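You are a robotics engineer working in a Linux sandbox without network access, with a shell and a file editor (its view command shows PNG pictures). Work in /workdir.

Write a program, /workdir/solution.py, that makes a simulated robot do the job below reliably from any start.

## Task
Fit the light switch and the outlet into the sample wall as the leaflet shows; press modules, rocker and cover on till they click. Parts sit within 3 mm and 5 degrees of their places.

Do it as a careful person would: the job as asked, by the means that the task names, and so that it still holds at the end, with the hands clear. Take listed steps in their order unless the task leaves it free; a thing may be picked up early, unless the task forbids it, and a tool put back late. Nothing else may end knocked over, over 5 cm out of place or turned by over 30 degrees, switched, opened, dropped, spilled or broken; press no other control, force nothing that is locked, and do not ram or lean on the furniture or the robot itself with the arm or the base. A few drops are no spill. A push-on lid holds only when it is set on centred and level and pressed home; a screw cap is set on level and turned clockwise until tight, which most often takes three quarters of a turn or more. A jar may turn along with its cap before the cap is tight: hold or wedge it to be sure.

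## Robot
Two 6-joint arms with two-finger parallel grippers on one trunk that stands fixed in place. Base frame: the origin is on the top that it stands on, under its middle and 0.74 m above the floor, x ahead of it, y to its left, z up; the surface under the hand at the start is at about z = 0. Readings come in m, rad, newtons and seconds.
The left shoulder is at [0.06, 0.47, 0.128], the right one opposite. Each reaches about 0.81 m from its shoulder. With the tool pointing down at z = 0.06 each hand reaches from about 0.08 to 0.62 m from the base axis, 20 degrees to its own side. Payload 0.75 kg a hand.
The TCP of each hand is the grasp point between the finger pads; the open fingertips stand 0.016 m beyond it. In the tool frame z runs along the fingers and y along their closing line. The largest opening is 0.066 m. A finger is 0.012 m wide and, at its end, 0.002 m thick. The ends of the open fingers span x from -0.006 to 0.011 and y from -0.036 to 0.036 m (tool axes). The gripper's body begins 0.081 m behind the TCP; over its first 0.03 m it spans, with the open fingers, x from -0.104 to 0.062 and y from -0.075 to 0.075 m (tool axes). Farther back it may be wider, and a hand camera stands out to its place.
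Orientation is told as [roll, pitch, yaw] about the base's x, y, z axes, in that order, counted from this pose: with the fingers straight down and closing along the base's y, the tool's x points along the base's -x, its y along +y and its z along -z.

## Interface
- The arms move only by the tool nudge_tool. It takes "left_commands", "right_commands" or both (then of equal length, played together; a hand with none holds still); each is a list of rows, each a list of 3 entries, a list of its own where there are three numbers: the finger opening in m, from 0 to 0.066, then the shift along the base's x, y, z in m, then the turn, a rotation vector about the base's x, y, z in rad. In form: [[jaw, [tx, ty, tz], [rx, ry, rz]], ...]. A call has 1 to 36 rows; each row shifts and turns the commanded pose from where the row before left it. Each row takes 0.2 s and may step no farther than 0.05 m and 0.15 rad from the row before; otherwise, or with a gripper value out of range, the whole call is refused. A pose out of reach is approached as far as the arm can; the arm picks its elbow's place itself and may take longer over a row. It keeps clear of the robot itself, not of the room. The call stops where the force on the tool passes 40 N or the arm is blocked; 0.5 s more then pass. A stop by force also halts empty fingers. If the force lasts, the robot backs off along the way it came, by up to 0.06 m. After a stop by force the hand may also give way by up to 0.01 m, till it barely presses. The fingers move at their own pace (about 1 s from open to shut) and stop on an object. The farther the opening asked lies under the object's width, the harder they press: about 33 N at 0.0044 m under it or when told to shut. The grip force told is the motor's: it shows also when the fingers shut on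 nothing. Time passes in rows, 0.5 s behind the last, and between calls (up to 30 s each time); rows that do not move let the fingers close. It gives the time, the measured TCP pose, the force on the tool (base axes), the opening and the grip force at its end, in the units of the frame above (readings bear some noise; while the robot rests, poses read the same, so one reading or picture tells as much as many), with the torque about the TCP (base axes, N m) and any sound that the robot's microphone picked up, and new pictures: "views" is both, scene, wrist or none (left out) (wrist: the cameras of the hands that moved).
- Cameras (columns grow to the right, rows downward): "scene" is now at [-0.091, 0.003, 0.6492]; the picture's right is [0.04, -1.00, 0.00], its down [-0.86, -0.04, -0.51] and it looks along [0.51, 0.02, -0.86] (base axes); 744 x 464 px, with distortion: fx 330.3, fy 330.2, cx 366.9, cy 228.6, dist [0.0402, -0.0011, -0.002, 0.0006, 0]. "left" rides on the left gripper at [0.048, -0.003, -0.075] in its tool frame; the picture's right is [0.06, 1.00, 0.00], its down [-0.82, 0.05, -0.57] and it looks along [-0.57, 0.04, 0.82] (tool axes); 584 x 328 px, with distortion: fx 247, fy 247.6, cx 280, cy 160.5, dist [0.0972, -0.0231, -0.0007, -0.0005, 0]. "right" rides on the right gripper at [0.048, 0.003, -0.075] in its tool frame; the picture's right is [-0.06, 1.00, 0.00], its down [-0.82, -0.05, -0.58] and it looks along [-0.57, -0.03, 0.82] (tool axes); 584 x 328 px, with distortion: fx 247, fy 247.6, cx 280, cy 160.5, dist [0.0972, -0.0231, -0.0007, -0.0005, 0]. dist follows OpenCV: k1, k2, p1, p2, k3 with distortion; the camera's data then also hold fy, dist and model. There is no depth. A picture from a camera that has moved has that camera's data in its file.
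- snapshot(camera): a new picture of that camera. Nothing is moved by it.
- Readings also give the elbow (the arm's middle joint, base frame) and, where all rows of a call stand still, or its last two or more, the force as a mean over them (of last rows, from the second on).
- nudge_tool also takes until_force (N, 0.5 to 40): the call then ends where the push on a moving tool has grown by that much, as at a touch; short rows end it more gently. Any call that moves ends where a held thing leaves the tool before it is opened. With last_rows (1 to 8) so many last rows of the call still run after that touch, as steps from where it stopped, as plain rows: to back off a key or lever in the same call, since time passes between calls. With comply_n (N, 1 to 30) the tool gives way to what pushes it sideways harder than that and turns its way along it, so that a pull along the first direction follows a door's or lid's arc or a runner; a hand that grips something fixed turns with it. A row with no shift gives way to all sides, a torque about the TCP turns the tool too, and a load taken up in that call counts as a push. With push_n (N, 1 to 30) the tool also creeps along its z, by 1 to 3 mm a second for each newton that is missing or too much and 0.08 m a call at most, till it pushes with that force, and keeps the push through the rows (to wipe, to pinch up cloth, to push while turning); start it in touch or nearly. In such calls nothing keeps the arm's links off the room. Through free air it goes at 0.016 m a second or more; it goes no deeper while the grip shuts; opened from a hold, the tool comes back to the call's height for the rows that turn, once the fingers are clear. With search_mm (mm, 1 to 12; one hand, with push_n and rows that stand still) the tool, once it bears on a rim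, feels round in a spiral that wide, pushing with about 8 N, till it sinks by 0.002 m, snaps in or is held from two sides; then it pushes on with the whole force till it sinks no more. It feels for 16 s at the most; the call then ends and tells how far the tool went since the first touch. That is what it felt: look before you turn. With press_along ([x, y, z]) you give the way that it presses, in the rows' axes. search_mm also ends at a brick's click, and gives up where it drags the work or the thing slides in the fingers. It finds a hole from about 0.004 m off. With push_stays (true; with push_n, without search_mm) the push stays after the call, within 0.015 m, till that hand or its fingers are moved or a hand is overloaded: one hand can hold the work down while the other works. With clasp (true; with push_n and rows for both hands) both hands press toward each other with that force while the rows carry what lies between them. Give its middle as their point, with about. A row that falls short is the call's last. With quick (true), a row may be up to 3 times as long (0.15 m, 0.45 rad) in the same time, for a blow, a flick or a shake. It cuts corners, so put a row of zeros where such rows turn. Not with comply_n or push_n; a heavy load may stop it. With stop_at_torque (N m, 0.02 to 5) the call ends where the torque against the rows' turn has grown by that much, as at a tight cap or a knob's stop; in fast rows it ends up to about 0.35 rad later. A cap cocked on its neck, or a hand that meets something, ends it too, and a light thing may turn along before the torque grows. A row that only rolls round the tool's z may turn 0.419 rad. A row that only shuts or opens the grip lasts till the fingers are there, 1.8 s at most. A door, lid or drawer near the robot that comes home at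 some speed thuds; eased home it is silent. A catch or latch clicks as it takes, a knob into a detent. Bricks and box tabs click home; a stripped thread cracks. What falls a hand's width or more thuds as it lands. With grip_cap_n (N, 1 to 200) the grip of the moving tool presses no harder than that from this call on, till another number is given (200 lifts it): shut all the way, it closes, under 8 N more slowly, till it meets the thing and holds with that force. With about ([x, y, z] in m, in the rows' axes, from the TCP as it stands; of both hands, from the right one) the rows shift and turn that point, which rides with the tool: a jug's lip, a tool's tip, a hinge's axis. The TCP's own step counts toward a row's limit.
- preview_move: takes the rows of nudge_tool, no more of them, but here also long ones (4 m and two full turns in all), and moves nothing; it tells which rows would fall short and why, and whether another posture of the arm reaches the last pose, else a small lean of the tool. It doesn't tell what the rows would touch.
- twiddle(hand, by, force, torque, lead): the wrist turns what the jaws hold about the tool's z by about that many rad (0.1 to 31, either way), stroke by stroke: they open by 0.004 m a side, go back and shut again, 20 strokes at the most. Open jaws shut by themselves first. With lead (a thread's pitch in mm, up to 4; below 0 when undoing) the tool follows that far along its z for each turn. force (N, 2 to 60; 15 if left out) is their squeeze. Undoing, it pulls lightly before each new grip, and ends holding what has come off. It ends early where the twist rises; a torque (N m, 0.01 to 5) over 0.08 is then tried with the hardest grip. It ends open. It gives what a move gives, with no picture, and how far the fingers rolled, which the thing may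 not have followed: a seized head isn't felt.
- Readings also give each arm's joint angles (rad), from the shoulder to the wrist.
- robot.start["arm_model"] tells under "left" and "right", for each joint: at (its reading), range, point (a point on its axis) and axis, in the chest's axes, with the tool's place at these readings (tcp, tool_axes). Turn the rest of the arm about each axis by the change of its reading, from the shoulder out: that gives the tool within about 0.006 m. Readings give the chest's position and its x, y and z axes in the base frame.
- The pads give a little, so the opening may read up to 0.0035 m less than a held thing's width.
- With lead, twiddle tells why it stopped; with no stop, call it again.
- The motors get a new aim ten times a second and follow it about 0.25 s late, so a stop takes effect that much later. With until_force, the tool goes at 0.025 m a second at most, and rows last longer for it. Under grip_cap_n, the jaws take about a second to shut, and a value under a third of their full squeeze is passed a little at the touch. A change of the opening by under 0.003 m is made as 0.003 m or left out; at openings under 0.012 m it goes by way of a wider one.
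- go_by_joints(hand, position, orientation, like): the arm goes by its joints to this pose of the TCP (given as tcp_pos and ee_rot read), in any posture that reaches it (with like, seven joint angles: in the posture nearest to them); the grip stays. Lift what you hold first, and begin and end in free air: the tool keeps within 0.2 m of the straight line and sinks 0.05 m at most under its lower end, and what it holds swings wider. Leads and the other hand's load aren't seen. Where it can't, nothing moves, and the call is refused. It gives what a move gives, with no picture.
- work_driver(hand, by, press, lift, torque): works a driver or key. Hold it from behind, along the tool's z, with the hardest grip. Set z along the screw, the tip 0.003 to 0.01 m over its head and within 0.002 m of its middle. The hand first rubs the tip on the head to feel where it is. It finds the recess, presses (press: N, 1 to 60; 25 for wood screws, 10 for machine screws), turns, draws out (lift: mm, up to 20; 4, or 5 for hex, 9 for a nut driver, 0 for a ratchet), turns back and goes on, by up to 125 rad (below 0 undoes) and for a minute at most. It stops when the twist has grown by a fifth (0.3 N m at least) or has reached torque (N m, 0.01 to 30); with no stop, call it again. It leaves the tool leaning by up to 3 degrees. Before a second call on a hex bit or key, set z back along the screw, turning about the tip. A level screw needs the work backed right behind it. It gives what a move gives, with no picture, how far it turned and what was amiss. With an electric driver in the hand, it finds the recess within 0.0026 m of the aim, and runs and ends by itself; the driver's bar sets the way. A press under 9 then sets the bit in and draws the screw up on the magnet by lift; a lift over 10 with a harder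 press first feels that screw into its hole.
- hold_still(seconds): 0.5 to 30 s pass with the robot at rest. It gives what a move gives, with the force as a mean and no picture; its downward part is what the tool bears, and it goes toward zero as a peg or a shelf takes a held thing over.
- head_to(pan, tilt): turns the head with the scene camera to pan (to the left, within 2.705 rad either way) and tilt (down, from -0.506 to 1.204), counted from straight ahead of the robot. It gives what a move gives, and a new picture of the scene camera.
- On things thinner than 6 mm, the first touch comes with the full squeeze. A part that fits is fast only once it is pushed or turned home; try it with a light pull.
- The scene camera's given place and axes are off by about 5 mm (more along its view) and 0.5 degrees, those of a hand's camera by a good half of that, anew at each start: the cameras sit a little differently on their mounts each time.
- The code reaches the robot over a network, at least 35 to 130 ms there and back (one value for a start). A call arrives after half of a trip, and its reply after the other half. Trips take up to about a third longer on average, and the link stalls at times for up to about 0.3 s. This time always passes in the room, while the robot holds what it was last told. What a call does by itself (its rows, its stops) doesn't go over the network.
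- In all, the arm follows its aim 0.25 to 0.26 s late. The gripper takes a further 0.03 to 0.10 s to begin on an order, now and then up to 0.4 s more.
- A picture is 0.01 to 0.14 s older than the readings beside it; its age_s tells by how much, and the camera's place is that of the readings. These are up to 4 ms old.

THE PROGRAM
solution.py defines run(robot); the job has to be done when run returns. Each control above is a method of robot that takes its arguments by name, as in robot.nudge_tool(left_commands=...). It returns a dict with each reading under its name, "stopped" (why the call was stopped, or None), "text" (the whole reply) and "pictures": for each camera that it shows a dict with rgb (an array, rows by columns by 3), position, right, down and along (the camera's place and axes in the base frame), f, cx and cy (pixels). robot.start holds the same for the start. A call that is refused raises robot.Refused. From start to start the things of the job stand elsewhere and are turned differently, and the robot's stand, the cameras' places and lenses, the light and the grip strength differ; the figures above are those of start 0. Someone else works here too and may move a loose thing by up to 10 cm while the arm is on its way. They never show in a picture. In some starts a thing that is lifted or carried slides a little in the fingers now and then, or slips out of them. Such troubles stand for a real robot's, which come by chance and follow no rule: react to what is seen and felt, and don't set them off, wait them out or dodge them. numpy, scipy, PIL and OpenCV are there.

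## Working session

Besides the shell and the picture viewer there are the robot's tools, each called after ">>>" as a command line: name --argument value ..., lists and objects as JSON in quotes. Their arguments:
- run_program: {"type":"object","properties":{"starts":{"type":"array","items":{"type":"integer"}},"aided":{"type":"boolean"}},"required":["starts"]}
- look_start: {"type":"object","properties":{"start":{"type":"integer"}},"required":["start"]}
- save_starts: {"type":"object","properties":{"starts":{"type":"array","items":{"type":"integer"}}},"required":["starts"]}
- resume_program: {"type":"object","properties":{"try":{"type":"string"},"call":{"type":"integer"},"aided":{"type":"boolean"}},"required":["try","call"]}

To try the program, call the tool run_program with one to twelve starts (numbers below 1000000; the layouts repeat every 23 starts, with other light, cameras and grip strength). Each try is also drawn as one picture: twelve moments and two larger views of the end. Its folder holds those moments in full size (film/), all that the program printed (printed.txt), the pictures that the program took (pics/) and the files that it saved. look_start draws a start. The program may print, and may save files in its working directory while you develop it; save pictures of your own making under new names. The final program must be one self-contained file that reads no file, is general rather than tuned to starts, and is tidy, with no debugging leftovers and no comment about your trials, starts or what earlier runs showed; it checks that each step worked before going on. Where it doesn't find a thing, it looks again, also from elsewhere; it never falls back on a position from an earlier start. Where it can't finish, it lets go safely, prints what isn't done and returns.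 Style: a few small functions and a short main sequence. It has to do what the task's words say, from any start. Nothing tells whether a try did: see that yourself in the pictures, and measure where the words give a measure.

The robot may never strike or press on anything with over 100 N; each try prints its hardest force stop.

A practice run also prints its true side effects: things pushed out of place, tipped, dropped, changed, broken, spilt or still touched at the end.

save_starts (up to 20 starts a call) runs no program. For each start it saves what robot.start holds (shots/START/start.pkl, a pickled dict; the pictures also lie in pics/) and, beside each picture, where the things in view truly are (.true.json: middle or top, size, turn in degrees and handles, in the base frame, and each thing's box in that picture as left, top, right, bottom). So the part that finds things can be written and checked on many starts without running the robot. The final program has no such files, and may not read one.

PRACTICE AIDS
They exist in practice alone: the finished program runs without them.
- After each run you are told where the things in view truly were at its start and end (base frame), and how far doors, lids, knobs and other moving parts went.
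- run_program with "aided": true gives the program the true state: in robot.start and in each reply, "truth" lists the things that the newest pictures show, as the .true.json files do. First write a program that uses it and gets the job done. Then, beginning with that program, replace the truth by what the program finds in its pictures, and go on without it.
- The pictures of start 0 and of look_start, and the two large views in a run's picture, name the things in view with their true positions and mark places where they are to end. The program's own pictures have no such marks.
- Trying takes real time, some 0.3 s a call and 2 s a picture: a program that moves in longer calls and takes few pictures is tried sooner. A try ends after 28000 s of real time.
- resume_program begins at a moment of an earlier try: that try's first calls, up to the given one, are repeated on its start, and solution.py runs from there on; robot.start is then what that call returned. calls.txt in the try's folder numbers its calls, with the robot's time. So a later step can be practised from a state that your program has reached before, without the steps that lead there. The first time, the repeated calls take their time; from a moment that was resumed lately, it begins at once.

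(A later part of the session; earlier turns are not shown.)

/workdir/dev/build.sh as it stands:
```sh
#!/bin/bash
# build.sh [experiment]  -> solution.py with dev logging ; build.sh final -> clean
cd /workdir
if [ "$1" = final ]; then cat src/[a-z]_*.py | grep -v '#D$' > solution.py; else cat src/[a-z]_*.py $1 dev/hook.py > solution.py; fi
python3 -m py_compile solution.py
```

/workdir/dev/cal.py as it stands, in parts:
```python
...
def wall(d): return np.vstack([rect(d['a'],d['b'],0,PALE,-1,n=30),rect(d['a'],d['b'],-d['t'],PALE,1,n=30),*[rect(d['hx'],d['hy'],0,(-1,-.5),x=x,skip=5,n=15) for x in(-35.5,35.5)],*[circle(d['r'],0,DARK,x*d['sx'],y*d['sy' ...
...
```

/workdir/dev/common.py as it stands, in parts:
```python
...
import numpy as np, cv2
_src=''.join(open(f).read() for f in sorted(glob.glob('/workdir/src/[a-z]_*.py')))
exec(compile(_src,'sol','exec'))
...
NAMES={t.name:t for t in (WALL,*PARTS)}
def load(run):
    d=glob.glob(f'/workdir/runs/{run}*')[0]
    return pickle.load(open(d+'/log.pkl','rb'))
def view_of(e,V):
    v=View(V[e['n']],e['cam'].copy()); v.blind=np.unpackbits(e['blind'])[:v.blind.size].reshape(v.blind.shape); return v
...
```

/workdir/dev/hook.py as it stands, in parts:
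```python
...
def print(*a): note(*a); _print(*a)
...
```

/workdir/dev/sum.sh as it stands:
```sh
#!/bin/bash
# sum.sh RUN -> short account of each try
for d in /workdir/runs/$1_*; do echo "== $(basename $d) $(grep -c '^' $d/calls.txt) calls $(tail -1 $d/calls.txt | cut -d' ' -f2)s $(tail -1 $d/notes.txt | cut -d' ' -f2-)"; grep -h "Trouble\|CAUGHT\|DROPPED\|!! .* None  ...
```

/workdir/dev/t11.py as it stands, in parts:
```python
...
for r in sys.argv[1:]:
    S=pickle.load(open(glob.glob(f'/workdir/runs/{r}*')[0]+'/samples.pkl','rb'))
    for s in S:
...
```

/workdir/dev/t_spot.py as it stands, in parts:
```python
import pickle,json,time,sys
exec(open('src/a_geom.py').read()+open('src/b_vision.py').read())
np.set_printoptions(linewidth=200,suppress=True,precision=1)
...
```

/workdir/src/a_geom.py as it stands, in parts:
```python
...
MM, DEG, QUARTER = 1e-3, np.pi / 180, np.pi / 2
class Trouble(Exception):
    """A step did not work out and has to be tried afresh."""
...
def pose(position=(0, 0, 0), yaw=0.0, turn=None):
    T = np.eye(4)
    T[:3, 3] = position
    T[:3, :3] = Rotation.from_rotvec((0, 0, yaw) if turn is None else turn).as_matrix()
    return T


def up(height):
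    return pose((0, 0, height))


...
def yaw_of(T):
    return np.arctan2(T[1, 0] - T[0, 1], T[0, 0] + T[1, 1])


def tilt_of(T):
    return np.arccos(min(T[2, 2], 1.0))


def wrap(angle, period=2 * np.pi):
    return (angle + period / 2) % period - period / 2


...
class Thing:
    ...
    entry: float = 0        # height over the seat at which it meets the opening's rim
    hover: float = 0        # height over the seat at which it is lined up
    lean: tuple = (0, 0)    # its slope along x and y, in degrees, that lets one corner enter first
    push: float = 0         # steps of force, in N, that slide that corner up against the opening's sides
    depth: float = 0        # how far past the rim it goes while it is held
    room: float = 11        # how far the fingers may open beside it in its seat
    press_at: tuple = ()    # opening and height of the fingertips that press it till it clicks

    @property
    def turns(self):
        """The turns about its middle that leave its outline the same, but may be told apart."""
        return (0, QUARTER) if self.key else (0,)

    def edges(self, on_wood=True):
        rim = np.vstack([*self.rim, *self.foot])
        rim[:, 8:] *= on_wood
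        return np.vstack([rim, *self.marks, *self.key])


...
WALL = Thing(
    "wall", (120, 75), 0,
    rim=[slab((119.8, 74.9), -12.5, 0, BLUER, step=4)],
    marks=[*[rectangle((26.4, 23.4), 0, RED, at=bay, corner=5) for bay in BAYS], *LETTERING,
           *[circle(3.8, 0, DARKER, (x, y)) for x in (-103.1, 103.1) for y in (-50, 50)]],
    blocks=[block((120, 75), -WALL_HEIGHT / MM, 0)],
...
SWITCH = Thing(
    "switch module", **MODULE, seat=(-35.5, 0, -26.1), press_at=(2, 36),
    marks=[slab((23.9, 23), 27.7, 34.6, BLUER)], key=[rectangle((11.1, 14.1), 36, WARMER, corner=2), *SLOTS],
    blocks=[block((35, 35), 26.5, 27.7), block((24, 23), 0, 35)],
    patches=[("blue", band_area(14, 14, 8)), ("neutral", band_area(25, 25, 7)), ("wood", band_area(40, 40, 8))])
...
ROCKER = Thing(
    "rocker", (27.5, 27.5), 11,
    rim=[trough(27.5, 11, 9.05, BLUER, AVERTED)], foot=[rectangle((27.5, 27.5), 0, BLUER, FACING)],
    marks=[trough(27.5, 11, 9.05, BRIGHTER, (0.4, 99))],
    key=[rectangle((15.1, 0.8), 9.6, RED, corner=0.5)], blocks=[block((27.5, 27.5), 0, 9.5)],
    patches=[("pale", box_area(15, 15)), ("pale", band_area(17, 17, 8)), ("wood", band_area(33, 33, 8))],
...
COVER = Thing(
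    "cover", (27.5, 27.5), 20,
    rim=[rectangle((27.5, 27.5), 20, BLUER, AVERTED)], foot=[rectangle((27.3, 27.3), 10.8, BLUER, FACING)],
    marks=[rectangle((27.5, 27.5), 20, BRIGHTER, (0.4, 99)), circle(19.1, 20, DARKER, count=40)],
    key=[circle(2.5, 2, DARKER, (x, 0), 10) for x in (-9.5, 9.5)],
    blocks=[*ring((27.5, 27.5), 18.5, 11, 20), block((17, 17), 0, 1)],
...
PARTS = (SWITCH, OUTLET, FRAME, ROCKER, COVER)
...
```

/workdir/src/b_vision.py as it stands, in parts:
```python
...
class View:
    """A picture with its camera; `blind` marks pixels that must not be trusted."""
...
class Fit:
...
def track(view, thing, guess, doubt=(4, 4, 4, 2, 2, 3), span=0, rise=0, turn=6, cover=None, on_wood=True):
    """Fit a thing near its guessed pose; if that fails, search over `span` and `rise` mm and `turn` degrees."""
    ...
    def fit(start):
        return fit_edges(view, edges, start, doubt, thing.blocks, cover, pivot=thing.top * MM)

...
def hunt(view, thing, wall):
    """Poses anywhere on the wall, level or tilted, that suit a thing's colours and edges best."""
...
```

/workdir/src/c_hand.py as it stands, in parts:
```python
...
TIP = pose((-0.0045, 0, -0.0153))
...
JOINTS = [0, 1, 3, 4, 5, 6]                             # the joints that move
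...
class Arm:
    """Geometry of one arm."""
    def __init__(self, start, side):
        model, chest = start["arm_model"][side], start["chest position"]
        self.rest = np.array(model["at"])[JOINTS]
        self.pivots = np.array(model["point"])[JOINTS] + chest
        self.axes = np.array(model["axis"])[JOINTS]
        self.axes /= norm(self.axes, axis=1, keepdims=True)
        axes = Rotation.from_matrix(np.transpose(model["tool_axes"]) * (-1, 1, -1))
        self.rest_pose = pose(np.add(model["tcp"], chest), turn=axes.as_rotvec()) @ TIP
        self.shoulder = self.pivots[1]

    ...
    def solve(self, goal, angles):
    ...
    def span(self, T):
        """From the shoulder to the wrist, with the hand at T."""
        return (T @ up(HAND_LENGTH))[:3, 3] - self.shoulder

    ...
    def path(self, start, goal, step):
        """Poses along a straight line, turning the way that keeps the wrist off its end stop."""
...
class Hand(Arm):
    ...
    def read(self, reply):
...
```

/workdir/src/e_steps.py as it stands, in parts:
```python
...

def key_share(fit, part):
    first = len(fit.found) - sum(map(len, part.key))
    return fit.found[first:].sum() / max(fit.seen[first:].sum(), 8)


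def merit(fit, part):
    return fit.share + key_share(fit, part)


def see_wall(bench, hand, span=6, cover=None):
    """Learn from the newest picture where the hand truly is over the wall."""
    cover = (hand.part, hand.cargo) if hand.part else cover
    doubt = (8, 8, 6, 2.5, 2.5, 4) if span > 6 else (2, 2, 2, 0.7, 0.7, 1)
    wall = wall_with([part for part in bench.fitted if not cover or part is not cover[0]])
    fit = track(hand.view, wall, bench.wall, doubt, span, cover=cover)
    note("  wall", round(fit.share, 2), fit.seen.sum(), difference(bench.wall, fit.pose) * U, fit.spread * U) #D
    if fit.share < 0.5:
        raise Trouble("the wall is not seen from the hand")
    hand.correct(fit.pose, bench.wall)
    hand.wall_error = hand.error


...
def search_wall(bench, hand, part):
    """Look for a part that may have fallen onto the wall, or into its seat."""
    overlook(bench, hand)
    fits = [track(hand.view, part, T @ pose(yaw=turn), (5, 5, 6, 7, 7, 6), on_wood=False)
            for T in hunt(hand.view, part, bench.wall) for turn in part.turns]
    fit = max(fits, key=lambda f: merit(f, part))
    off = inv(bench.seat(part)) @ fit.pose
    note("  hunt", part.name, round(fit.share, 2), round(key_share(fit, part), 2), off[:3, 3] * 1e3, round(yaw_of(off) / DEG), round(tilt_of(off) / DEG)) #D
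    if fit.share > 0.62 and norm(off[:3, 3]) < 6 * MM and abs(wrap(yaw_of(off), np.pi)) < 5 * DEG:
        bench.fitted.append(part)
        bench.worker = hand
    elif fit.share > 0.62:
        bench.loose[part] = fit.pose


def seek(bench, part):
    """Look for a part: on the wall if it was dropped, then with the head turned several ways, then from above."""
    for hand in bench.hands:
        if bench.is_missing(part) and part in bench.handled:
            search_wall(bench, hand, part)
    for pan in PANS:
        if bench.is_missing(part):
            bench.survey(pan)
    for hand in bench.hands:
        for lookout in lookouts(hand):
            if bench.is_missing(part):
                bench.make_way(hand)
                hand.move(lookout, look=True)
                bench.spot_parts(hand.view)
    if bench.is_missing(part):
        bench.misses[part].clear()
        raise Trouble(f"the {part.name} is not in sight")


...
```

View /workdir/dev/a.png

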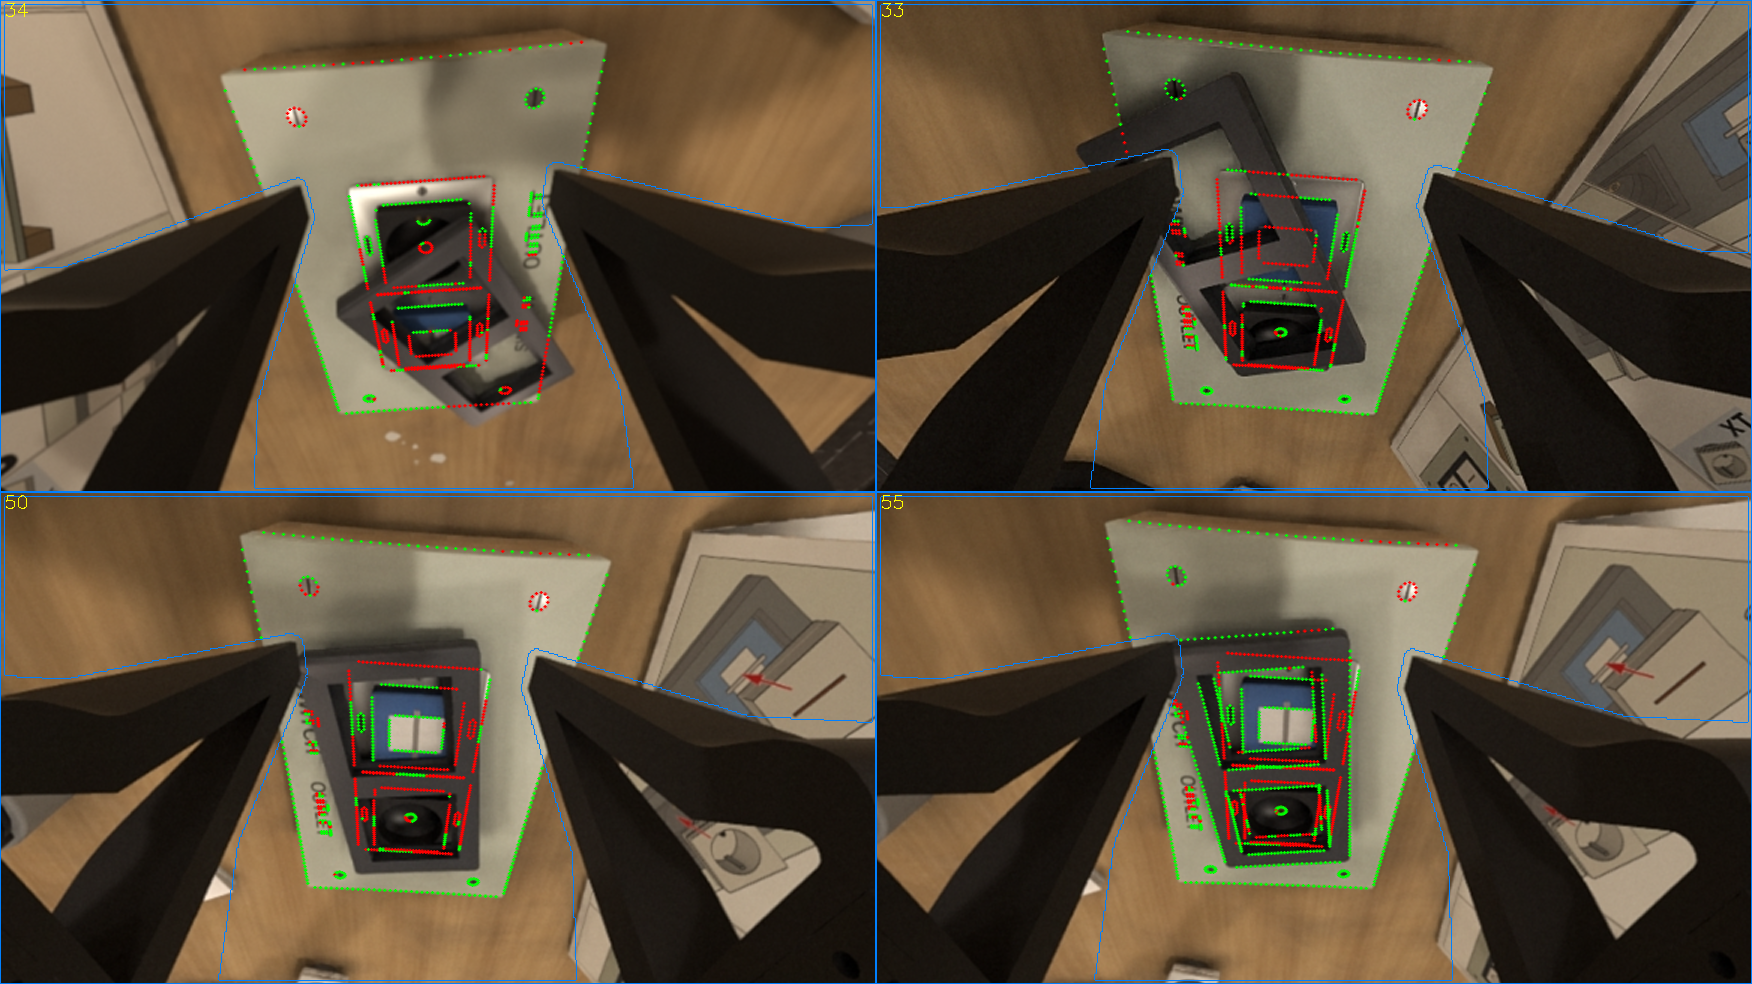

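```bash
cd /workdir && cat > dev/ed.py <<'EOF'
def sub(p,old,new):
    p='/workdir/src/'+{'a':'a_geom','b':'b_vision','c':'c_hand','d':'d_bench','e':'e_steps'}[p]+'.py'
    s=open(p).read(); assert s.count(old)==1,(s.count(old),p,old); open(p,'w').write(s.replace(old,new))
def between(p,a,b,new):
    p='/workdir/src/'+{'a':'a_geom','b':'b_vision','c':'c_hand','d':'d_bench','e':'e_steps'}[p]+'.py'
    s=open(p).read(); i=s.index(a); j=s.index(b,i) if b else len(s); open(p,'w').write(s[:i]+new+s[j:])
EOF
cd dev && python3 - <<'EOF'
from ed import *
sub('b','''    @property
    def share(self):
        return self.found.sum() / max(self.seen.sum(), 30)
''','''    def share_of(self, points, least):
        """Share of these edge points that are found, counting on at least so many to show."""
        return self.found[points].sum() / max(self.seen[points].sum(), least)

    @property
    def share(self):
        return self.share_of(slice(None), 30)
''')
between('e','def key_share','def merit','''def key_share(fit, part):
    return fit.share_of(slice(len(fit.found) - sum(map(len, part.key)), None), 8)


''')
sub('e','''    if fit.share < 0.5:
        raise Trouble("the wall is not seen''','''    if fit.share < 0.5 and fit.share_of(slice(len(WALL.rim[0])), 130) < 0.7:
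        raise Trouble("the wall is not seen''')
EOF
cat > t13.py <<'EOF'
from common import *
import time
def go(v,part,wall):
    fits=[track(v,part,T@pose(yaw=q),(5,5,6,7,7,6),on_wood=False) for T in hunt(v,part,wall) for q in part.turns]
    f=max(fits,key=lambda f:merit(f,part)); off=inv(wall@pose(np.array(part.seat)*MM))@f.pose
    print('  ',part.name,round(f.share,2),round(key_share(f,part),2),off[:3,3]*1e3,round(yaw_of(off)/DEG),round(tilt_of(off)/DEG))
for r in ['024_start4','025_start4','025_start8']:
    S=pickle.load(open(glob.glob(f'/workdir/runs/{r}*')[0]+'/samples.pkl','rb'))
    for s in S[::2]:
        part=NAMES[s['part']]
        if part is COVER: continue
        print(r,s['part'])
        for p,cam,blind in s['views']:
            v=View(p,cam); v.blind=blind
            go(v,PARTS[PARTS.index(part)+1],s['wall'])
    if r>'025':
        L,V=load(r); e=[e for e in L if e['n']==(64 if '4' in r[4:] else 62)][-1]; v=view_of(e,V); print('framed'); go(v,ROCKER,S[0]['wall']); go(v,COVER,S[0]['wall'])
        e=[e for e in L if e['n']==4][-1]; v=view_of(e,V); print('bare'); go(v,SWITCH,S[0]['wall'])
EOF
python3 t13.py
```

```text
024_start4 switch module
   outlet module 0.37 0.5 [ 92.47 -29.67  17.5 ] -119 18
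   outlet module 0.46 0.38 [ 91.25 -27.51  40.58] -9 15
024_start4 outlet module
   frame 0.36 0.0 [-32.09  -3.29 -10.96] -1 28
   frame 0.47 0.0 [-15.25  -0.76 -32.55] -1 11
025_start4 outlet module
   frame 0.5 0.0 [ 99.51  -3.85 -20.41] -11 42
   frame 0.43 0.0 [  3.01  -0.18 -17.05] 7 37
025_start4 frame
   rocker 0.49 0.3 [ 14.06  -0.6  -26.97] 5 32
   rocker 0.73 0.47 [-33.02   0.7  -32.68] 2 21
025_start4 frame
   rocker 0.31 0.4 [  0.7   11.51 -19.8 ] 15 46
   rocker 0.42 0.47 [-14.52  19.11 -11.91] 5 33
025_start4 rocker
   cover 0.25 0.55 [-21.57   3.75  16.68] 83 38
   cover 0.32 0.4 [-49.45  -7.89  -0.85] 179 30
025_start4 rocker
   cover 0.33 0.4 [-16.78  -9.23   6.86] 157 50
   cover 0.26 0.65 [-38.47 -11.55  16.65] -165 40
framed
   rocker 0.44 0.0 [ -0.22  12.46 -30.45] -97 48
   cover 0.23 0.4 [-41.63  13.03  -3.78] 63 27
bare
   switch module 0.21 0.62 [122.68 -21.75  41.25] 63 30
025_start8 outlet module
   frame 0.49 0.0 [17.1  -4.34 -8.48] 1 27
   frame 0.35 0.0 [  3.45  -4.28 -12.26] -12 60
025_start8 frame
   rocker 0.64 0.37 [  9.98  -0.32 -21.84] 6 33
   rocker 0.49 0.4 [-27.26   2.03 -29.09] 5 23
025_start8 frame
025_start8 rocker
   cover 0.38 0.5 [ -4.42   4.56 -15.46] 180 6
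   cover 0.28 0.8 [-39.58  -0.67  12.77] 168 17
025_start8 rocker
   cover 0.34 0.4 [-11.85   1.34  -9.35] -178 19
   cover 0.24 0.5 [-31.5   -8.86   2.58] 174 25
framed
   rocker 0.24 0.33 [ -3.42   2.43 -22.21] 156 46
   cover 0.22 0.47 [-37.02  -9.58  15.39] 151 29
bare
   switch module 0.25 0.43 [-76.62  85.02  46.55] 90 20
```

```bash
cd /workdir/dev && python3 - <<'EOF'
from ed import *
sub('e','''    return fit.share_of(slice(len(fit.found) - sum(map(len, part.key)), None), 8)
''','''    return fit.share_of(slice(-sum(map(len, part.key)), None), 8)
''')
between('e','    if fit.share > 0.62 and norm(off','\n\ndef seek','''    if min(fit.share, key_share(fit, part)) < 0.6:
        return
    if norm(off[:3, 3]) < 6 * MM and abs(wrap(yaw_of(off), np.pi)) < 5 * DEG:
        bench.fitted.append(part)
        bench.worker = hand
    else:
        bench.loose[part] = fit.pose
''')
EOF
cd .. && dev/build.sh && cp -r src /tmp/src_026
```

```text
(no output)
```

>>> run_program --starts '[10,12,13,14,15,16,17,18,19,20,21,22]'

```text
start 10: the program ran to its end; ended at 368 s after 234 calls; force stops 0; side effects: none; picture: runs/026_start10/film.png
truly, at the start (base frame, m): double frame middle [0.173, 0.213, 0.005], turned -11.0 degrees; switch module middle [0.362, 0.189, 0.018], turned -26.0 degrees; outlet module middle [0.358, -0.374, 0.018], turned -149.0 degrees; switch rocker middle [0.301, -0.272, 0.005], turned -11.0 degrees; outlet cover middle [0.206, -0.28, 0.01], turned -21.0 degrees; switch and outlet leaflet middle [0.58, -0.146, 0.133], turned -90.0 degrees; new cartridge middle [0.25, -0.64, 0.032], turned -90.0 degrees
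truly, at the end (base frame, m): double frame middle [0.3, -0.05, 0.059], turned 90.0 degrees; switch rocker middle [0.3, -0.014, 0.062], turned 90.0 degrees; outlet cover middle [0.3, -0.085, 0.057], turned 89.0 degrees; new cartridge middle [0.25, -0.64, 0.032], turned -90.0 degrees; switch and outlet leaflet middle [0.58, -0.146, 0.133], turned -90.0 degrees
Trouble: the outlet module is not where it was seen
All parts are fitted and home.

start 12: the program ran to its end; ended at 369 s after 286 calls; force stops 0; side effects: none; picture: runs/026_start12/film.png
truly, at the start (base frame, m): double frame middle [0.136, 0.255, 0.005], turned -115.0 degrees; switch module middle [0.326, 0.247, 0.018], turned 98.0 degrees; outlet module middle [0.023, -0.143, 0.018], turned -108.0 degrees; switch rocker middle [0.201, -0.383, 0.005], turned -66.0 degrees; outlet cover middle [0.238, -0.191, 0.01], turned 67.0 degrees; switch and outlet leaflet middle [0.519, 0.121, 0.133], turned -92.0 degrees; new cartridge middle [0.2, -0.59, 0.032], turned -90.0 degrees
truly, at the end (base frame, m): double frame middle [0.25, 0.0, 0.059], turned -90.0 degrees; switch module middle [0.25, 0.036, 0.044], turned 90.0 degrees; outlet module middle [0.25, -0.035, 0.044], turned -90.0 degrees; switch rocker middle [0.201, -0.383, 0.005], turned -66.0 degrees; outlet cover middle [0.238, -0.191, 0.01], turned 67.0 degrees; new cartridge middle [0.2, -0.59, 0.032], turned -90.0 degrees; switch and outlet leaflet middle [0.519, 0.121, 0.133], turned -92.0 degrees
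Trouble: the fingers missed the rocker
Trouble: the fingers missed the rocker
Trouble: the fingers missed the rocker
Trouble: the fingers missed the rocker
Trouble: the fingers missed the rocker
Trouble: the fingers missed the rocker
Trouble: the fingers missed the rocker
Trouble: the fingers missed the rocker
Not fitted or not clicked home: rocker, cover

start 13: the program ran to its end; ended at 331 s after 238 calls; force stops 0; side effects: none; picture: runs/026_start13/film.png
truly, at the start (base frame, m): double frame middle [0.165, 0.176, 0.005], turned 113.0 degrees; switch module middle [0.367, 0.202, 0.018], turned 17.0 degrees; outlet module middle [0.343, -0.358, 0.018], turned 107.0 degrees; switch rocker middle [0.313, -0.232, 0.005], turned 179.0 degrees; outlet cover middle [0.201, -0.279, 0.01], turned -59.0 degrees; switch and outlet leaflet middle [0.538, -0.121, 0.133], turned -96.0 degrees; new cartridge middle [0.25, -0.64, 0.032], turned -90.0 degrees
truly, at the end (base frame, m): double frame middle [0.3, -0.05, 0.059], turned -90.0 degrees; switch rocker middle [0.3, -0.014, 0.062], turned 90.0 degrees; outlet cover middle [0.3, -0.085, 0.057], turned -90.0 degrees; new cartridge middle [0.25, -0.64, 0.032], turned -90.0 degrees; switch and outlet leaflet middle [0.538, -0.121, 0.133], turned -96.0 degrees
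All parts are fitted and home.

start 14: the program ran to its end; ended at 369 s after 275 calls; force stops 0; side effects: none; picture: runs/026_start14/film.png
truly, at the start (base frame, m): double frame middle [0.153, 0.237, 0.005], turned -88.0 degrees; switch module middle [0.347, 0.149, 0.018], turned -114.0 degrees; outlet module middle [0.203, -0.244, 0.018], turned 34.0 degrees; switch rocker middle [0.116, -0.031, 0.005], turned 80.0 degrees; outlet cover middle [0.372, -0.371, 0.01], turned 61.0 degrees; switch and outlet leaflet middle [0.567, 0.004, 0.133], turned -90.0 degrees
truly, at the end (base frame, m): double frame middle [0.3, -0.05, 0.059], turned -90.0 degrees; switch rocker middle [0.3, -0.014, 0.062], turned 90.0 degrees; outlet cover middle [0.3, -0.085, 0.057], turned 90.0 degrees; new cartridge middle [0.25, -0.64, 0.032], turned -90.0 degrees
All parts are fitted and home.

start 15: the program ran to its end; ended at 445 s after 294 calls; force stops 0; side effects: none; picture: runs/026_start15/film.png
truly, at the start (base frame, m): double frame middle [0.273, 0.478, 0.005], turned -21.0 degrees; switch module middle [0.419, 0.459, 0.018], turned 163.0 degrees; outlet module middle [0.259, -0.182, 0.018], turned 87.0 degrees; switch rocker middle [0.345, -0.082, 0.005], turned -118.0 degrees; outlet cover middle [0.137, -0.15, 0.01], turned -74.0 degrees; switch and outlet leaflet middle [0.557, 0.126, 0.133], turned -94.0 degrees
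truly, at the end (base frame, m): double frame middle [0.3, 0.15, 0.059], turned -90.0 degrees; switch rocker middle [0.3, 0.186, 0.062], turned -90.0 degrees; outlet cover middle [0.3, 0.115, 0.057], turned -90.0 degrees; new cartridge middle [0.25, -0.44, 0.032], turned -90.0 degrees; mixer tap leaflet middle [0.559, -0.65, 0.133], turned -90.0 degrees; switch and outlet leaflet middle [0.557, 0.126, 0.133], turned -94.0 degrees
Trouble: the outlet module is not where it was seen
All parts are fitted and home.

start 16: the program ran to its end; ended at 441 s after 184 calls; force stops 0; side effects: none; picture: runs/026_start16/film.png
truly, at the start (base frame, m): double frame middle [0.204, 0.328, 0.005], turned 84.0 degrees; switch module middle [0.389, 0.261, 0.018], turned -75.0 degrees; outlet module middle [0.346, -0.213, 0.018], turned -137.0 degrees; switch rocker middle [0.134, -0.192, 0.005], turned -11.0 degrees; outlet cover middle [0.216, -0.331, 0.01], turned -71.0 degrees; switch and outlet leaflet middle [0.555, 0.054, 0.133], turned -90.0 degrees; new cartridge middle [0.25, -0.54, 0.032], turned -90.0 degrees
truly, at the end (base frame, m): double frame middle [0.262, 0.227, 0.034], turned 90.0 degrees; switch module middle [0.3, 0.085, 0.044], turned 90.0 degrees; outlet module middle [0.3, 0.014, 0.044], turned -91.0 degrees; switch rocker middle [0.134, -0.192, 0.005], turned -11.0 degrees; outlet cover middle [0.216, -0.331, 0.01], turned -71.0 degrees; new cartridge middle [0.25, -0.54, 0.032], turned -90.0 degrees
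Trouble: the switch module is not where it was seen
Trouble: stopped in row 9 (left hand): the held thing left the tool; the commanded pose is now the measured one
Trouble: the frame is not where it was seen
Trouble: the frame is not where it was seen
Trouble: the frame is not where it was seen
Trouble: the frame is not where it was seen
Trouble: the frame is not where it was seen
Trouble: the frame is not where it was seen
Trouble: the frame is not where it was seen
Not fitted or not clicked home: frame, rocker, cover

start 17: the program ran to its end; ended at 373 s after 264 calls; force stops 0; side effects: none; picture: runs/026_start17/film.png
truly, at the start (base frame, m): double frame middle [0.253, 0.274, 0.005], turned 113.0 degrees; switch module middle [0.141, 0.105, 0.018], turned 66.0 degrees; outlet module middle [0.398, -0.23, 0.018], turned -107.0 degrees; switch rocker middle [0.158, -0.118, 0.005], turned -164.0 degrees; outlet cover middle [0.035, -0.269, 0.01], turned 149.0 degrees; switch and outlet leaflet middle [0.581, 0.018, 0.133], turned -91.0 degrees
truly, at the end (base frame, m): double frame middle [0.3, -0.05, 0.059], turned 90.0 degrees; switch rocker middle [0.3, -0.014, 0.062], turned -90.0 degrees; outlet cover middle [0.3, -0.085, 0.057], turned 89.0 degrees; new cartridge middle [0.25, -0.64, 0.032], turned -90.0 degrees
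Trouble: the frame is not where it was seen
All parts are fitted and home.

start 18: the program ran to its end; ended at 543 s after 369 calls; force stops 0; side effects: none; picture: runs/026_start18/film.png
truly, at the start (base frame, m): double frame middle [0.264, 0.384, 0.005], turned 158.0 degrees; switch module middle [0.168, 0.236, 0.018], turned 76.0 degrees; outlet module middle [0.094, 0.094, 0.018], turned -70.0 degrees; switch rocker middle [0.146, -0.204, 0.005], turned -101.0 degrees; outlet cover middle [0.333, -0.135, 0.01], turned 114.0 degrees; switch and outlet leaflet middle [0.513, 0.051, 0.133], turned -94.0 degrees
truly, at the end (base frame, m): double frame middle [0.25, 0.05, 0.059], turned -90.0 degrees; outlet module middle [0.25, 0.015, 0.044], turned -90.0 degrees; switch rocker middle [0.25, 0.086, 0.062], turned -91.0 degrees; outlet cover middle [0.25, 0.015, 0.057], turned 90.0 degrees; new cartridge middle [0.2, -0.54, 0.032], turned -90.0 degrees; switch and outlet leaflet middle [0.513, 0.051, 0.133], turned -94.0 degrees
Trouble: the switch module is not where it was seen
Trouble: stopped in row 2 (left hand): the held thing left the tool; the commanded pose is now the measured one
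Trouble: stopped in row 1 (right hand): the held thing left the tool; the commanded pose is now the measured one
All parts are fitted and home.

start 19: the program ran to its end; ended at 383 s after 269 calls; force stops 0; side effects: none; picture: runs/026_start19/film.png
truly, at the start (base frame, m): double frame middle [0.123, 0.175, 0.005], turned 100.0 degrees; switch module middle [0.365, 0.157, 0.018], turned -125.0 degrees; outlet module middle [0.338, -0.249, 0.018], turned -90.0 degrees; switch rocker middle [0.228, -0.236, 0.005], turned -115.0 degrees; outlet cover middle [0.077, -0.231, 0.01], turned 34.0 degrees; switch and outlet leaflet middle [0.547, 0.082, 0.133], turned -92.0 degrees; new cartridge middle [0.25, -0.64, 0.032], turned -90.0 degrees
truly, at the end (base frame, m): double frame middle [0.3, -0.05, 0.059], turned 90.0 degrees; switch rocker middle [0.3, -0.014, 0.062], turned -90.0 degrees; outlet cover middle [0.3, -0.085, 0.057], turned 91.0 degrees; new cartridge middle [0.25, -0.64, 0.032], turned -90.0 degrees; switch and outlet leaflet middle [0.547, 0.082, 0.133], turned -92.0 degrees
All parts are fitted and home.

start 20: the program ran to its end; ended at 667 s after 447 calls; force stops 1, the hardest at 40 N; side effects: none; picture: runs/026_start20/film.png
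truly, at the start (base frame, m): double frame middle [0.215, 0.191, 0.005], turned 39.0 degrees; switch module middle [0.374, 0.194, 0.018], turned 112.0 degrees; outlet module middle [0.105, -0.11, 0.018], turned 154.0 degrees; switch rocker middle [0.249, -0.252, 0.005], turned 125.0 degrees; outlet cover middle [0.177, -0.362, 0.01], turned 133.0 degrees; switch and outlet leaflet middle [0.55, -0.037, 0.133], turned -85.0 degrees
truly, at the end (base frame, m): double frame middle [0.3, -0.05, 0.059], turned 90.0 degrees; switch module middle [0.3, -0.014, 0.044], turned 90.0 degrees; outlet module middle [0.3, -0.085, 0.044], turned 90.0 degrees; switch rocker middle [0.3, -0.014, 0.062], turned 90.0 degrees; outlet cover middle [0.177, -0.362, 0.01], turned 133.0 degrees; new cartridge middle [0.25, -0.64, 0.032], turned -90.0 degrees
Trouble: the frame is not where it was seen
Trouble: stopped in row 1 (left hand): the force on the tool passed its limit at 40 N (the readings are from after the stop); the commanded pose is now the measured one
Trouble: stopped in row 7 (right hand): the held thing left the tool; the commanded pose is now the measured one
Trouble: stopped in row 3 (right hand): the held thing left the tool; the commanded pose is now the measured one
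Trouble: the fingers missed the cover
Trouble: the fingers missed the cover
Trouble: the fingers missed the cover
Trouble: the fingers missed the cover
Trouble: the fingers missed the cover
Trouble: the fingers missed the cover
Trouble: the fingers missed the cover
Trouble: the fingers missed the cover
Not fitted or not clicked home: cover

start 21: the program ran to its end; ended at 732 s after 367 calls; force stops 0; side effects: none; picture: runs/026_start21/film.png
truly, at the start (base frame, m): double frame middle [0.255, 0.307, 0.005], turned 110.0 degrees; switch module middle [0.394, 0.191, 0.018], turned -29.0 degrees; outlet module middle [0.305, -0.235, 0.018], turned -155.0 degrees; switch rocker middle [0.316, -0.36, 0.005], turned 81.0 degrees; outlet cover middle [0.385, -0.443, 0.01], turned -27.0 degrees; switch and outlet leaflet middle [0.508, -0.125, 0.133], turned -96.0 degrees; new cartridge middle [0.25, -0.64, 0.032], turned -90.0 degrees
truly, at the end (base frame, m): double frame middle [0.3, -0.05, 0.059], turned 90.0 degrees; outlet module middle [0.3, -0.085, 0.044], turned -90.0 degrees; switch rocker middle [0.3, -0.014, 0.062], turned 90.0 degrees; outlet cover middle [0.304, -0.247, 0.028], turned 23.0 degrees; new cartridge middle [0.25, -0.64, 0.032], turned -90.0 degrees; switch and outlet leaflet middle [0.508, -0.125, 0.133], turned -96.0 degrees
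Trouble: stopped in row 3 (left hand): the held thing left the tool; the commanded pose is now the measured one
Trouble: stopped in row 17 (right hand): the held thing left the tool; the commanded pose is now the measured one
Trouble: the cover is not in sight
Trouble: the cover is not in sight
Trouble: the cover is not in sight
Trouble: the cover is not in sight
Trouble: the cover is not in sight
Trouble: the cover is not in sight
Trouble: the cover is not in sight
Not fitted or not clicked home: cover

start 22: the program ran to its end; ended at 326 s after 209 calls; force stops 0; side effects: none; picture: runs/026_start22/film.png
truly, at the start (base frame, m): double frame middle [0.259, 0.294, 0.005], turned -73.0 degrees; switch module middle [0.386, 0.111, 0.018], turned 96.0 degrees; outlet module middle [0.384, -0.25, 0.018], turned -115.0 degrees; switch rocker middle [0.15, -0.185, 0.005], turned 68.0 degrees; outlet cover middle [0.125, -0.293, 0.01], turned -41.0 degrees; switch and outlet leaflet middle [0.557, -0.096, 0.133], turned -87.0 degrees; new cartridge middle [0.25, -0.64, 0.032], turned -90.0 degrees
truly, at the end (base frame, m): double frame middle [0.3, -0.05, 0.059], turned -90.0 degrees; switch rocker middle [0.3, -0.014, 0.062], turned 90.0 degrees; outlet cover middle [0.3, -0.085, 0.057], turned -90.0 degrees; new cartridge middle [0.25, -0.64, 0.032], turned -90.0 degrees; switch and outlet leaflet middle [0.557, -0.096, 0.133], turned -87.0 degrees
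All parts are fitted and home.
```

```bash
cd /workdir && W=110 dev/sum.sh 026 | sed 's/stopped in row//; s/; the commanded.*//' | uniq -c | cut -c5-; grep -A14 "fetch rocker" runs/026_start12/notes.txt | head -36 | cut -c1-150
```

```text
  1 == 026_start10 234 calls 367.7s real 379 cpu 14
  1 [13] Trouble: the outlet module is not where it was seen
  1 == 026_start12 286 calls 368.7s real 310 cpu 11
  1 [27] Trouble: the fingers missed the rocker
  1 [30] Trouble: the fingers missed the rocker
  1 [33] Trouble: the fingers missed the rocker
  1 [36] Trouble: the fingers missed the rocker
  1 [39] Trouble: the fingers missed the rocker
  1 [42] Trouble: the fingers missed the rocker
  1 [45] Trouble: the fingers missed the rocker
  1 [48] Trouble: the fingers missed the rocker
  1 [48] Not fitted or not clicked home: rocker, cover
  1 == 026_start13 238 calls 330.9s real 338 cpu 12
  1 == 026_start14 275 calls 369.1s real 383 cpu 12
  1 [42] CAUGHT cover [-0.35 -0.19 -6.68  0.85 -0.66 -0.  ]
  1 == 026_start15 294 calls 444.7s real 437 cpu 15
  1 [13] Trouble: the outlet module is not where it was seen
  1 [53] CAUGHT cover [ -0.2    0.15 -12.85   0.31  -0.22   0.12]
  1 == 026_start16 184 calls 441.2s real 417 cpu 81
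  1 [7] Trouble: the switch module is not where it was seen
  1 [24]   !! left None  9 (left hand): the held thing left the tool
  1 [25] Trouble:  9 (left hand): the held thing left the tool
  1 [25] DROPPED frame [289.48 116.52  80.33]
  1 [29] Trouble: the frame is not where it was seen
  1 [33] Trouble: the frame is not where it was seen
  1 [37] Trouble: the frame is not where it was seen
  1 [41] Trouble: the frame is not where it was seen
  1 [46] Trouble: the frame is not where it was seen
  1 [51] Trouble: the frame is not where it was seen
  1 [56] Trouble: the frame is not where it was seen
  1 [56] Not fitted or not clicked home: frame, rocker, cover
  1 == 026_start17 264 calls 373.3s real 374 cpu 14
  1 [19] Trouble: the frame is not where it was seen
  1 == 026_start18 369 calls 543.4s real 547 cpu 33
  1 [7] Trouble: the switch module is not where it was seen
  1 [12]   !! left thud  2 (left hand): the held thing left the tool
  1 [13] Trouble:  2 (left hand): the held thing left the tool
  1 [13] DROPPED switch module [120.71 301.92  84.83]
  1 [51]   !! right None  1 (right hand): the held thing left the tool
  1 [52] Trouble:  1 (right hand): the held thing left the tool
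  1 [52] DROPPED cover [ 339.3  -136.37   85.3 ]
  1 [61] CAUGHT cover [ 0.09 -0.24 -6.8   0.89 -0.84 -0.31]
  1 [62] CAUGHT cover [-0.29  0.07 -6.94  1.65 -0.44 -0.18]
  1 == 026_start19 269 calls 383.4s real 403 cpu 13
  1 [34] CAUGHT rocker [ -4.54   0.25 -17.89   2.48  -3.22   0.57]
  1 == 026_start20 447 calls 667.3s real 567 cpu 27
  1 [19] Trouble: the frame is not where it was seen
  1 [24]   !! left None  1 (left hand): the force on the tool passed its limit at 40 N (the readings
  1 [24] Trouble:  1 (left hand): the force on the tool passed its limit at 40 N (the readings are f
  1 [28]   !! right None  7 (right hand): the held thing left the tool
  1 [29] Trouble:  7 (right hand): the held thing left the tool
  1 [29] DROPPED frame [297.75 -42.16  94.56]
  1 [42]   !! right None  3 (right hand): the held thing left the tool
  1 [42] Trouble:  3 (right hand): the held thing left the tool
  1 [42] DROPPED rocker [294.28  -9.26  71.96]
  1 [54] Trouble: the fingers missed the cover
  1 [57] Trouble: the fingers missed the cover
  1 [60] Trouble: the fingers missed the cover
  1 [63] Trouble: the fingers missed the cover
  1 [66] Trouble: the fingers missed the cover
  1 [69] Trouble: the fingers missed the cover
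  1 [72] Trouble: the fingers missed the cover
  1 [75] Trouble: the fingers missed the cover
  1 [75] Not fitted or not clicked home: cover
  1 == 026_start21 367 calls 732.1s real 662 cpu 95
  1 [9]   !! left None  3 (left hand): the held thing left the tool
  1 [9] Trouble:  3 (left hand): the held thing left the tool
  1 [9] DROPPED switch module [381.67 192.83  87.8 ]
  1 [47]   !! right None  17 (right hand): the held thing left the tool
  1 [48] Trouble:  17 (right hand): the held thing left the tool
  1 [48] DROPPED cover [ 315.01 -182.43   85.71]
  1 [59] Trouble: the cover is not in sight
  1 [70] Trouble: the cover is not in sight
  1 [81] Trouble: the cover is not in sight
  1 [92] Trouble: the cover is not in sight
  1 [103] Trouble: the cover is not in sight
  1 [114] Trouble: the cover is not in sight
  1 [125] Trouble: the cover is not in sight
  1 [125] Not fitted or not clicked home: cover
  1 == 026_start22 209 calls 326.0s real 328 cpu 11
[24] fetch rocker right [0.24 0.56] 128.0
[25]   see rocker [(0.76, 0.0), (1.0, 1.0)] [  1.63 -10.6    1.88  -0.61   1.57  90.84]
[26]   see rocker [(1.0, 1.0)] [ 0.96  0.87  0.42 -1.11 -0.07  0.42]
[26]     settle 8 [ -0.78  -0.32 -31.74  -1.81  -0.67   0.04]
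[27]   see rocker [(1.0, 1.0)] [ 0.    0.75  0.28 -0.29  0.05  0.14]
[27]     settle 6 [ -0.8    0.8  -41.28  -1.96  -0.37   0.17]
[27]   width 0.0 0.055 [ -0.5   -0.07 -40.29  -1.85  -0.32   0.28]
[27] Trouble: the fingers missed the rocker
[27] fetch rocker right [0.24 0.56] 203.0
[28]   see rocker [(0.99, 1.0), (0.74, 0.0)] [ 0.48 -1.51  0.74 -0.23  0.1  -0.46]
[29]   see rocker [(1.0, 1.0)] [ 0.17  1.96 -0.48  0.38 -0.18  0.52]
[29]     settle 8 [  0.45  -0.71 -24.85  -0.21  -0.12  -0.12]
[30]   see rocker [(1.0, 1.0)] [ 0.06  0.31 -0.32  0.27 -0.02  0.03]
[30]     settle 6 [  0.55  -0.66 -39.37   0.23  -0.36  -0.21]
[30]   width 0.0 0.055 [  0.75  -0.16 -39.07   0.23  -0.36  -0.21]
[30] Trouble: the fingers missed the rocker
[30] fetch rocker right [0.24 0.56] 226.2
[31]   see rocker [(1.0, 1.0), (0.68, 0.0)] [-0.47 -2.81  0.25 -0.29 -0.25 -0.64]
[32]   see rocker [(1.0, 1.0)] [ 0.8   2.15 -0.01 -0.    0.32  0.59]
[32]     settle 8 [ -0.05   0.8  -30.01  -0.46   0.83   0.14]
[33]   see rocker [(1.0, 1.0)] [-0.64  0.43  0.29  0.25  0.09  0.02]
[33]     settle 6 [ -0.2    1.27 -41.73  -0.02   0.77  -0.14]
[33]   width 0.0 0.055 [  0.11   1.34 -40.42  -0.11   0.68  -0.3 ]
[33] Trouble: the fingers missed the rocker
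[33] fetch rocker right [0.24 0.56] 248.6
[34]   see rocker [(1.0, 1.0), (0.63, 0.0)] [ 0.21 -2.75  0.08 -0.65 -0.33 -0.53]
[35]   see rocker [(1.0, 1.0)] [ 0.37  2.04 -0.75  0.33  0.08  0.47]
[35]     settle 8 [  1.12  -0.19 -28.8   -0.29  -0.    -0.31]
[36]   see rocker [(1.0, 1.0)] [-0.11  0.35 -0.07  0.32  0.19  0.06]
[36]     settle 7 [  1.16   0.24 -42.88   0.21   0.21  -0.25]
[36]   width 0.0 0.055 [ -0.12  -0.14 -43.     0.25   0.54  -0.14]
[36] Trouble: the fingers missed the rocker
[36] fetch rocker right [0.24 0.56] 272.6
[37]   see rocker [(1.0, 1.0), (0.66, 0.0)] [-0.15 -2.74  0.67 -0.49 -0.41 -0.6 ]
[38]   see rocker [(1.0, 1.0)] [ 0.56  2.36 -0.26  0.31  0.29  0.6 ]
[38]     settle 8 [  0.33  -0.17 -27.49  -0.32   0.54   0.05]
```

```bash
cd /workdir && ls runs/026_start12; grep -n "" runs/026_start12/calls.txt | sed -n 118,136p | cut -c1-260; grep -A8 "fetch cover" runs/026_start20/notes.txt | head -10 | cut -c1-150; cd dev; cat > t14.py <<'EOF'
from common import *
st=pickle.load(open('/workdir/shots/12/start.pkl','rb'))
a=Arm(st,'right')
for p in [(0.201,-0.383),(0.177,-0.362),(0.213,-0.362),(0.2,-0.34)]:
  for z in (0.045,0.005):
    q=a.rest.copy()
    for T in a.path(a.rest_pose,pose((*p,z),0.0),0.02): q=a.solve(T,q)
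    print(p,z,q,norm(a.span(T)),norm(a.span(T)[:2]))
print(np.array(st['arm_model']['right']['range'])[JOINTS].T)
EOF
python3 t14.py
```

```text
calls.txt
film
film.png
log.pkl
notes.txt
pics
printed.txt
solution.py
118:118 193.8 s nudge_tool
119:119 194.5 s nudge_tool
120:120 195.3 s nudge_tool
121:121 196.1 s nudge_tool
122:122 197.9 s nudge_tool
123:123 199.1 s nudge_tool
124:124 200.3 s nudge_tool
125:125 202.1 s nudge_tool
126:126 203.0 s nudge_tool
127:127 204.8 s nudge_tool
128:128 206.4 s nudge_tool
129:129 207.2 s nudge_tool
130:130 208.0 s nudge_tool
131:131 208.8 s nudge_tool
132:132 209.6 s nudge_tool
133:133 210.4 s nudge_tool
134:134 211.1 s nudge_tool
135:135 212.1 s nudge_tool
136:136 212.9 s nudge_tool
[51] fetch cover right [0.24 0.49] 377.1
[52]   see cover [(0.85, 0.0), (0.98, 0.95)] [ 2.05 -4.58 -0.87  0.19  0.82 91.47]
[53]   see cover [(0.99, 1.0)] [-3.32  2.6  -0.26  0.5   0.91  0.68]
[53]     settle 8 [  0.01  -0.06 -36.21   0.74   0.23   1.21]
[54]   see cover [(1.0, 1.0)] [-0.2   0.02 -0.02  0.12  0.13  0.14]
[54]     settle 8 [  0.22  -0.01 -51.33   0.79   0.41   0.03]
[54]   width 0.0 0.055 [  0.12   0.   -51.23   0.78   0.42  -0.26]
[54] Trouble: the fingers missed the cover
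[54] fetch cover right [0.24 0.49] 406.8
[55]   see cover [(1.0, 1.0), (0.87, 0.0)] [ 3.43 -1.72  0.57 -0.23 -0.42 -0.46]
(0.201, -0.383) 0.045 [ 0.54 -0.47  2.61  0.    1.    0.54] 0.21204332104548823 0.1656279263892415
(0.201, -0.383) 0.005 [ 0.54 -0.34  2.69  0.    0.79  0.54] 0.18965856163115863 0.1656279263892415
(0.177, -0.362) 0.045 [ 0.73 -0.5   2.63  0.    1.01  0.72] 0.20702939404828483 0.1591584430685347
(0.177, -0.362) 0.005 [ 0.73 -0.37  2.71  0.    0.8   0.72] 0.18403578456376357 0.1591584430685347
(0.213, -0.362) 0.045 [ 0.6  -0.38  2.55  0.    0.98  0.6 ] 0.22930584379819016 0.1872202179253085
(0.213, -0.362) 0.005 [ 0.6  -0.26  2.62  0.    0.78  0.6 ] 0.20878019542092588 0.1872202179253085
(0.2, -0.34) 0.045 [ 0.73 -0.37  2.54  0.    0.97  0.73] 0.23238711237932275 0.19098170069407172
(0.2, -0.34) 0.005 [ 0.73 -0.25  2.61  0.    0.78  0.73] 0.21215977469822123 0.19098170069407172
[[-3.05 -1.82  0.03 -3.05 -1.83 -3.05]
 [ 3.05  1.22  3.11  3.05  2.2   3.05]]
```

View /workdir/runs/026_start12/film.png

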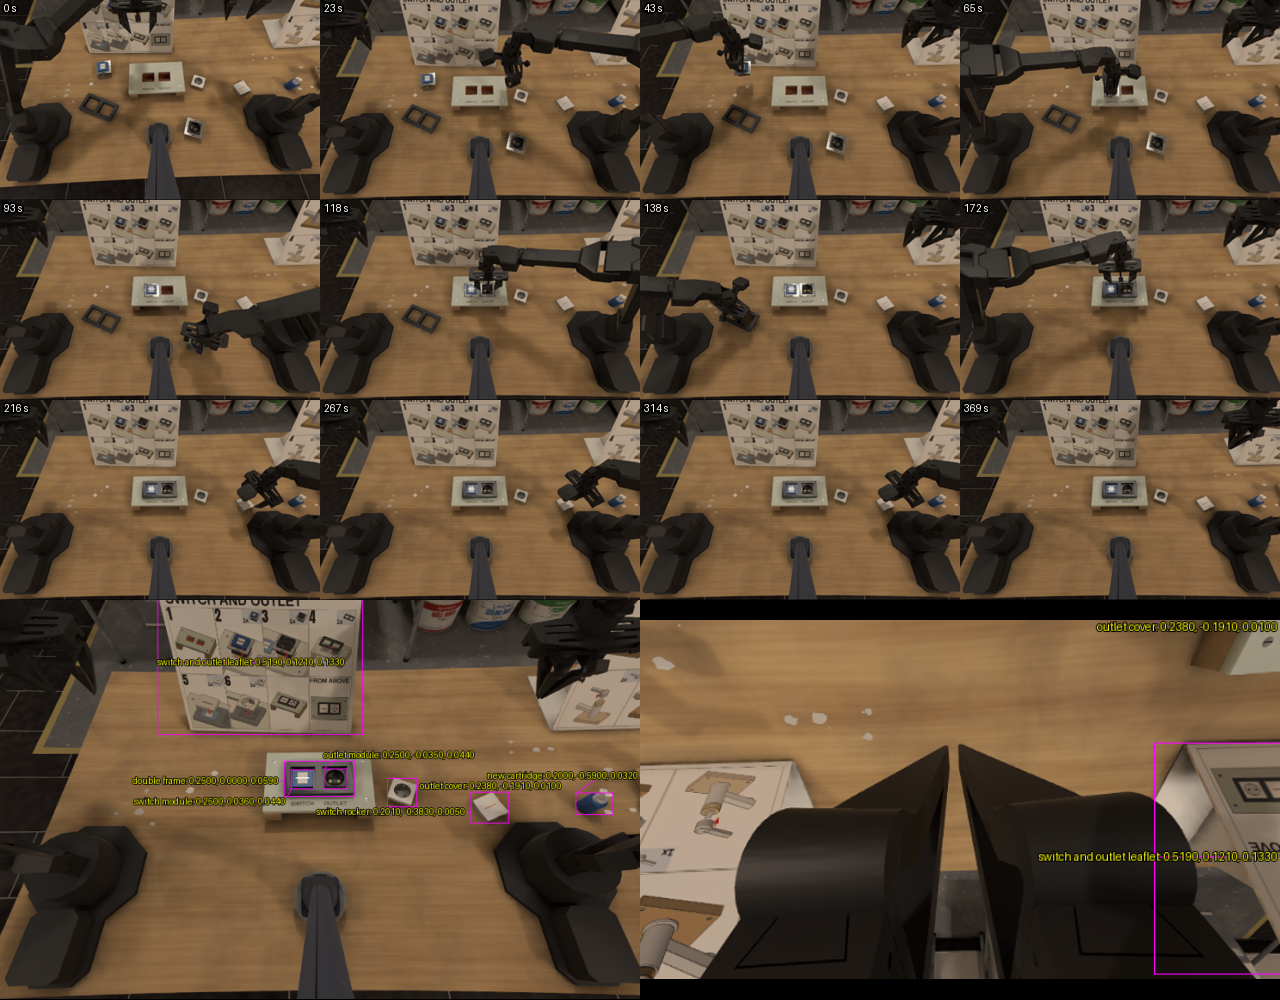

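```bash
cd /workdir && cat > dev/exp9.py <<'EOF'
def run(robot):
    hand=Hand(robot,'right')
    first=True
    for bearing in (0.55,1.4):
      for r in (0.13,0.15,0.17,0.19,0.21,0.23):
        out=[]
        for tw in (0,45,90,135,160,-45,-90,-135):
            goal=pose((hand.shoulder[0]+r*np.cos(bearing),hand.shoulder[1]+r*np.sin(bearing),0.003),bearing+tw*DEG)
            P=[hand.reading,*hand.path(hand.reading,up(0.1)@goal,0.1)[2::3],up(0.1)@goal,goal]
            P=[p@inv(TIP) for p in P]
            rows=[[0.066,d[:3].tolist(),d[3:].tolist()] for d in map(difference,P,P[1:])]
            rep=robot.preview_move(right_commands=rows)
            if first and r==0.15: print({k:v for k,v in rep.items() if k!='pictures'}); first=False
            import re
            t=rep['text']; m=re.findall(r'by ([\d.]+) m',t)
            out.append(m[-1] if m else 'ok' if len(t)<200 else '?')
        print(bearing,r,out)
    print(t)
EOF
dev/build.sh dev/exp9.py
```

```text
(no output)
```

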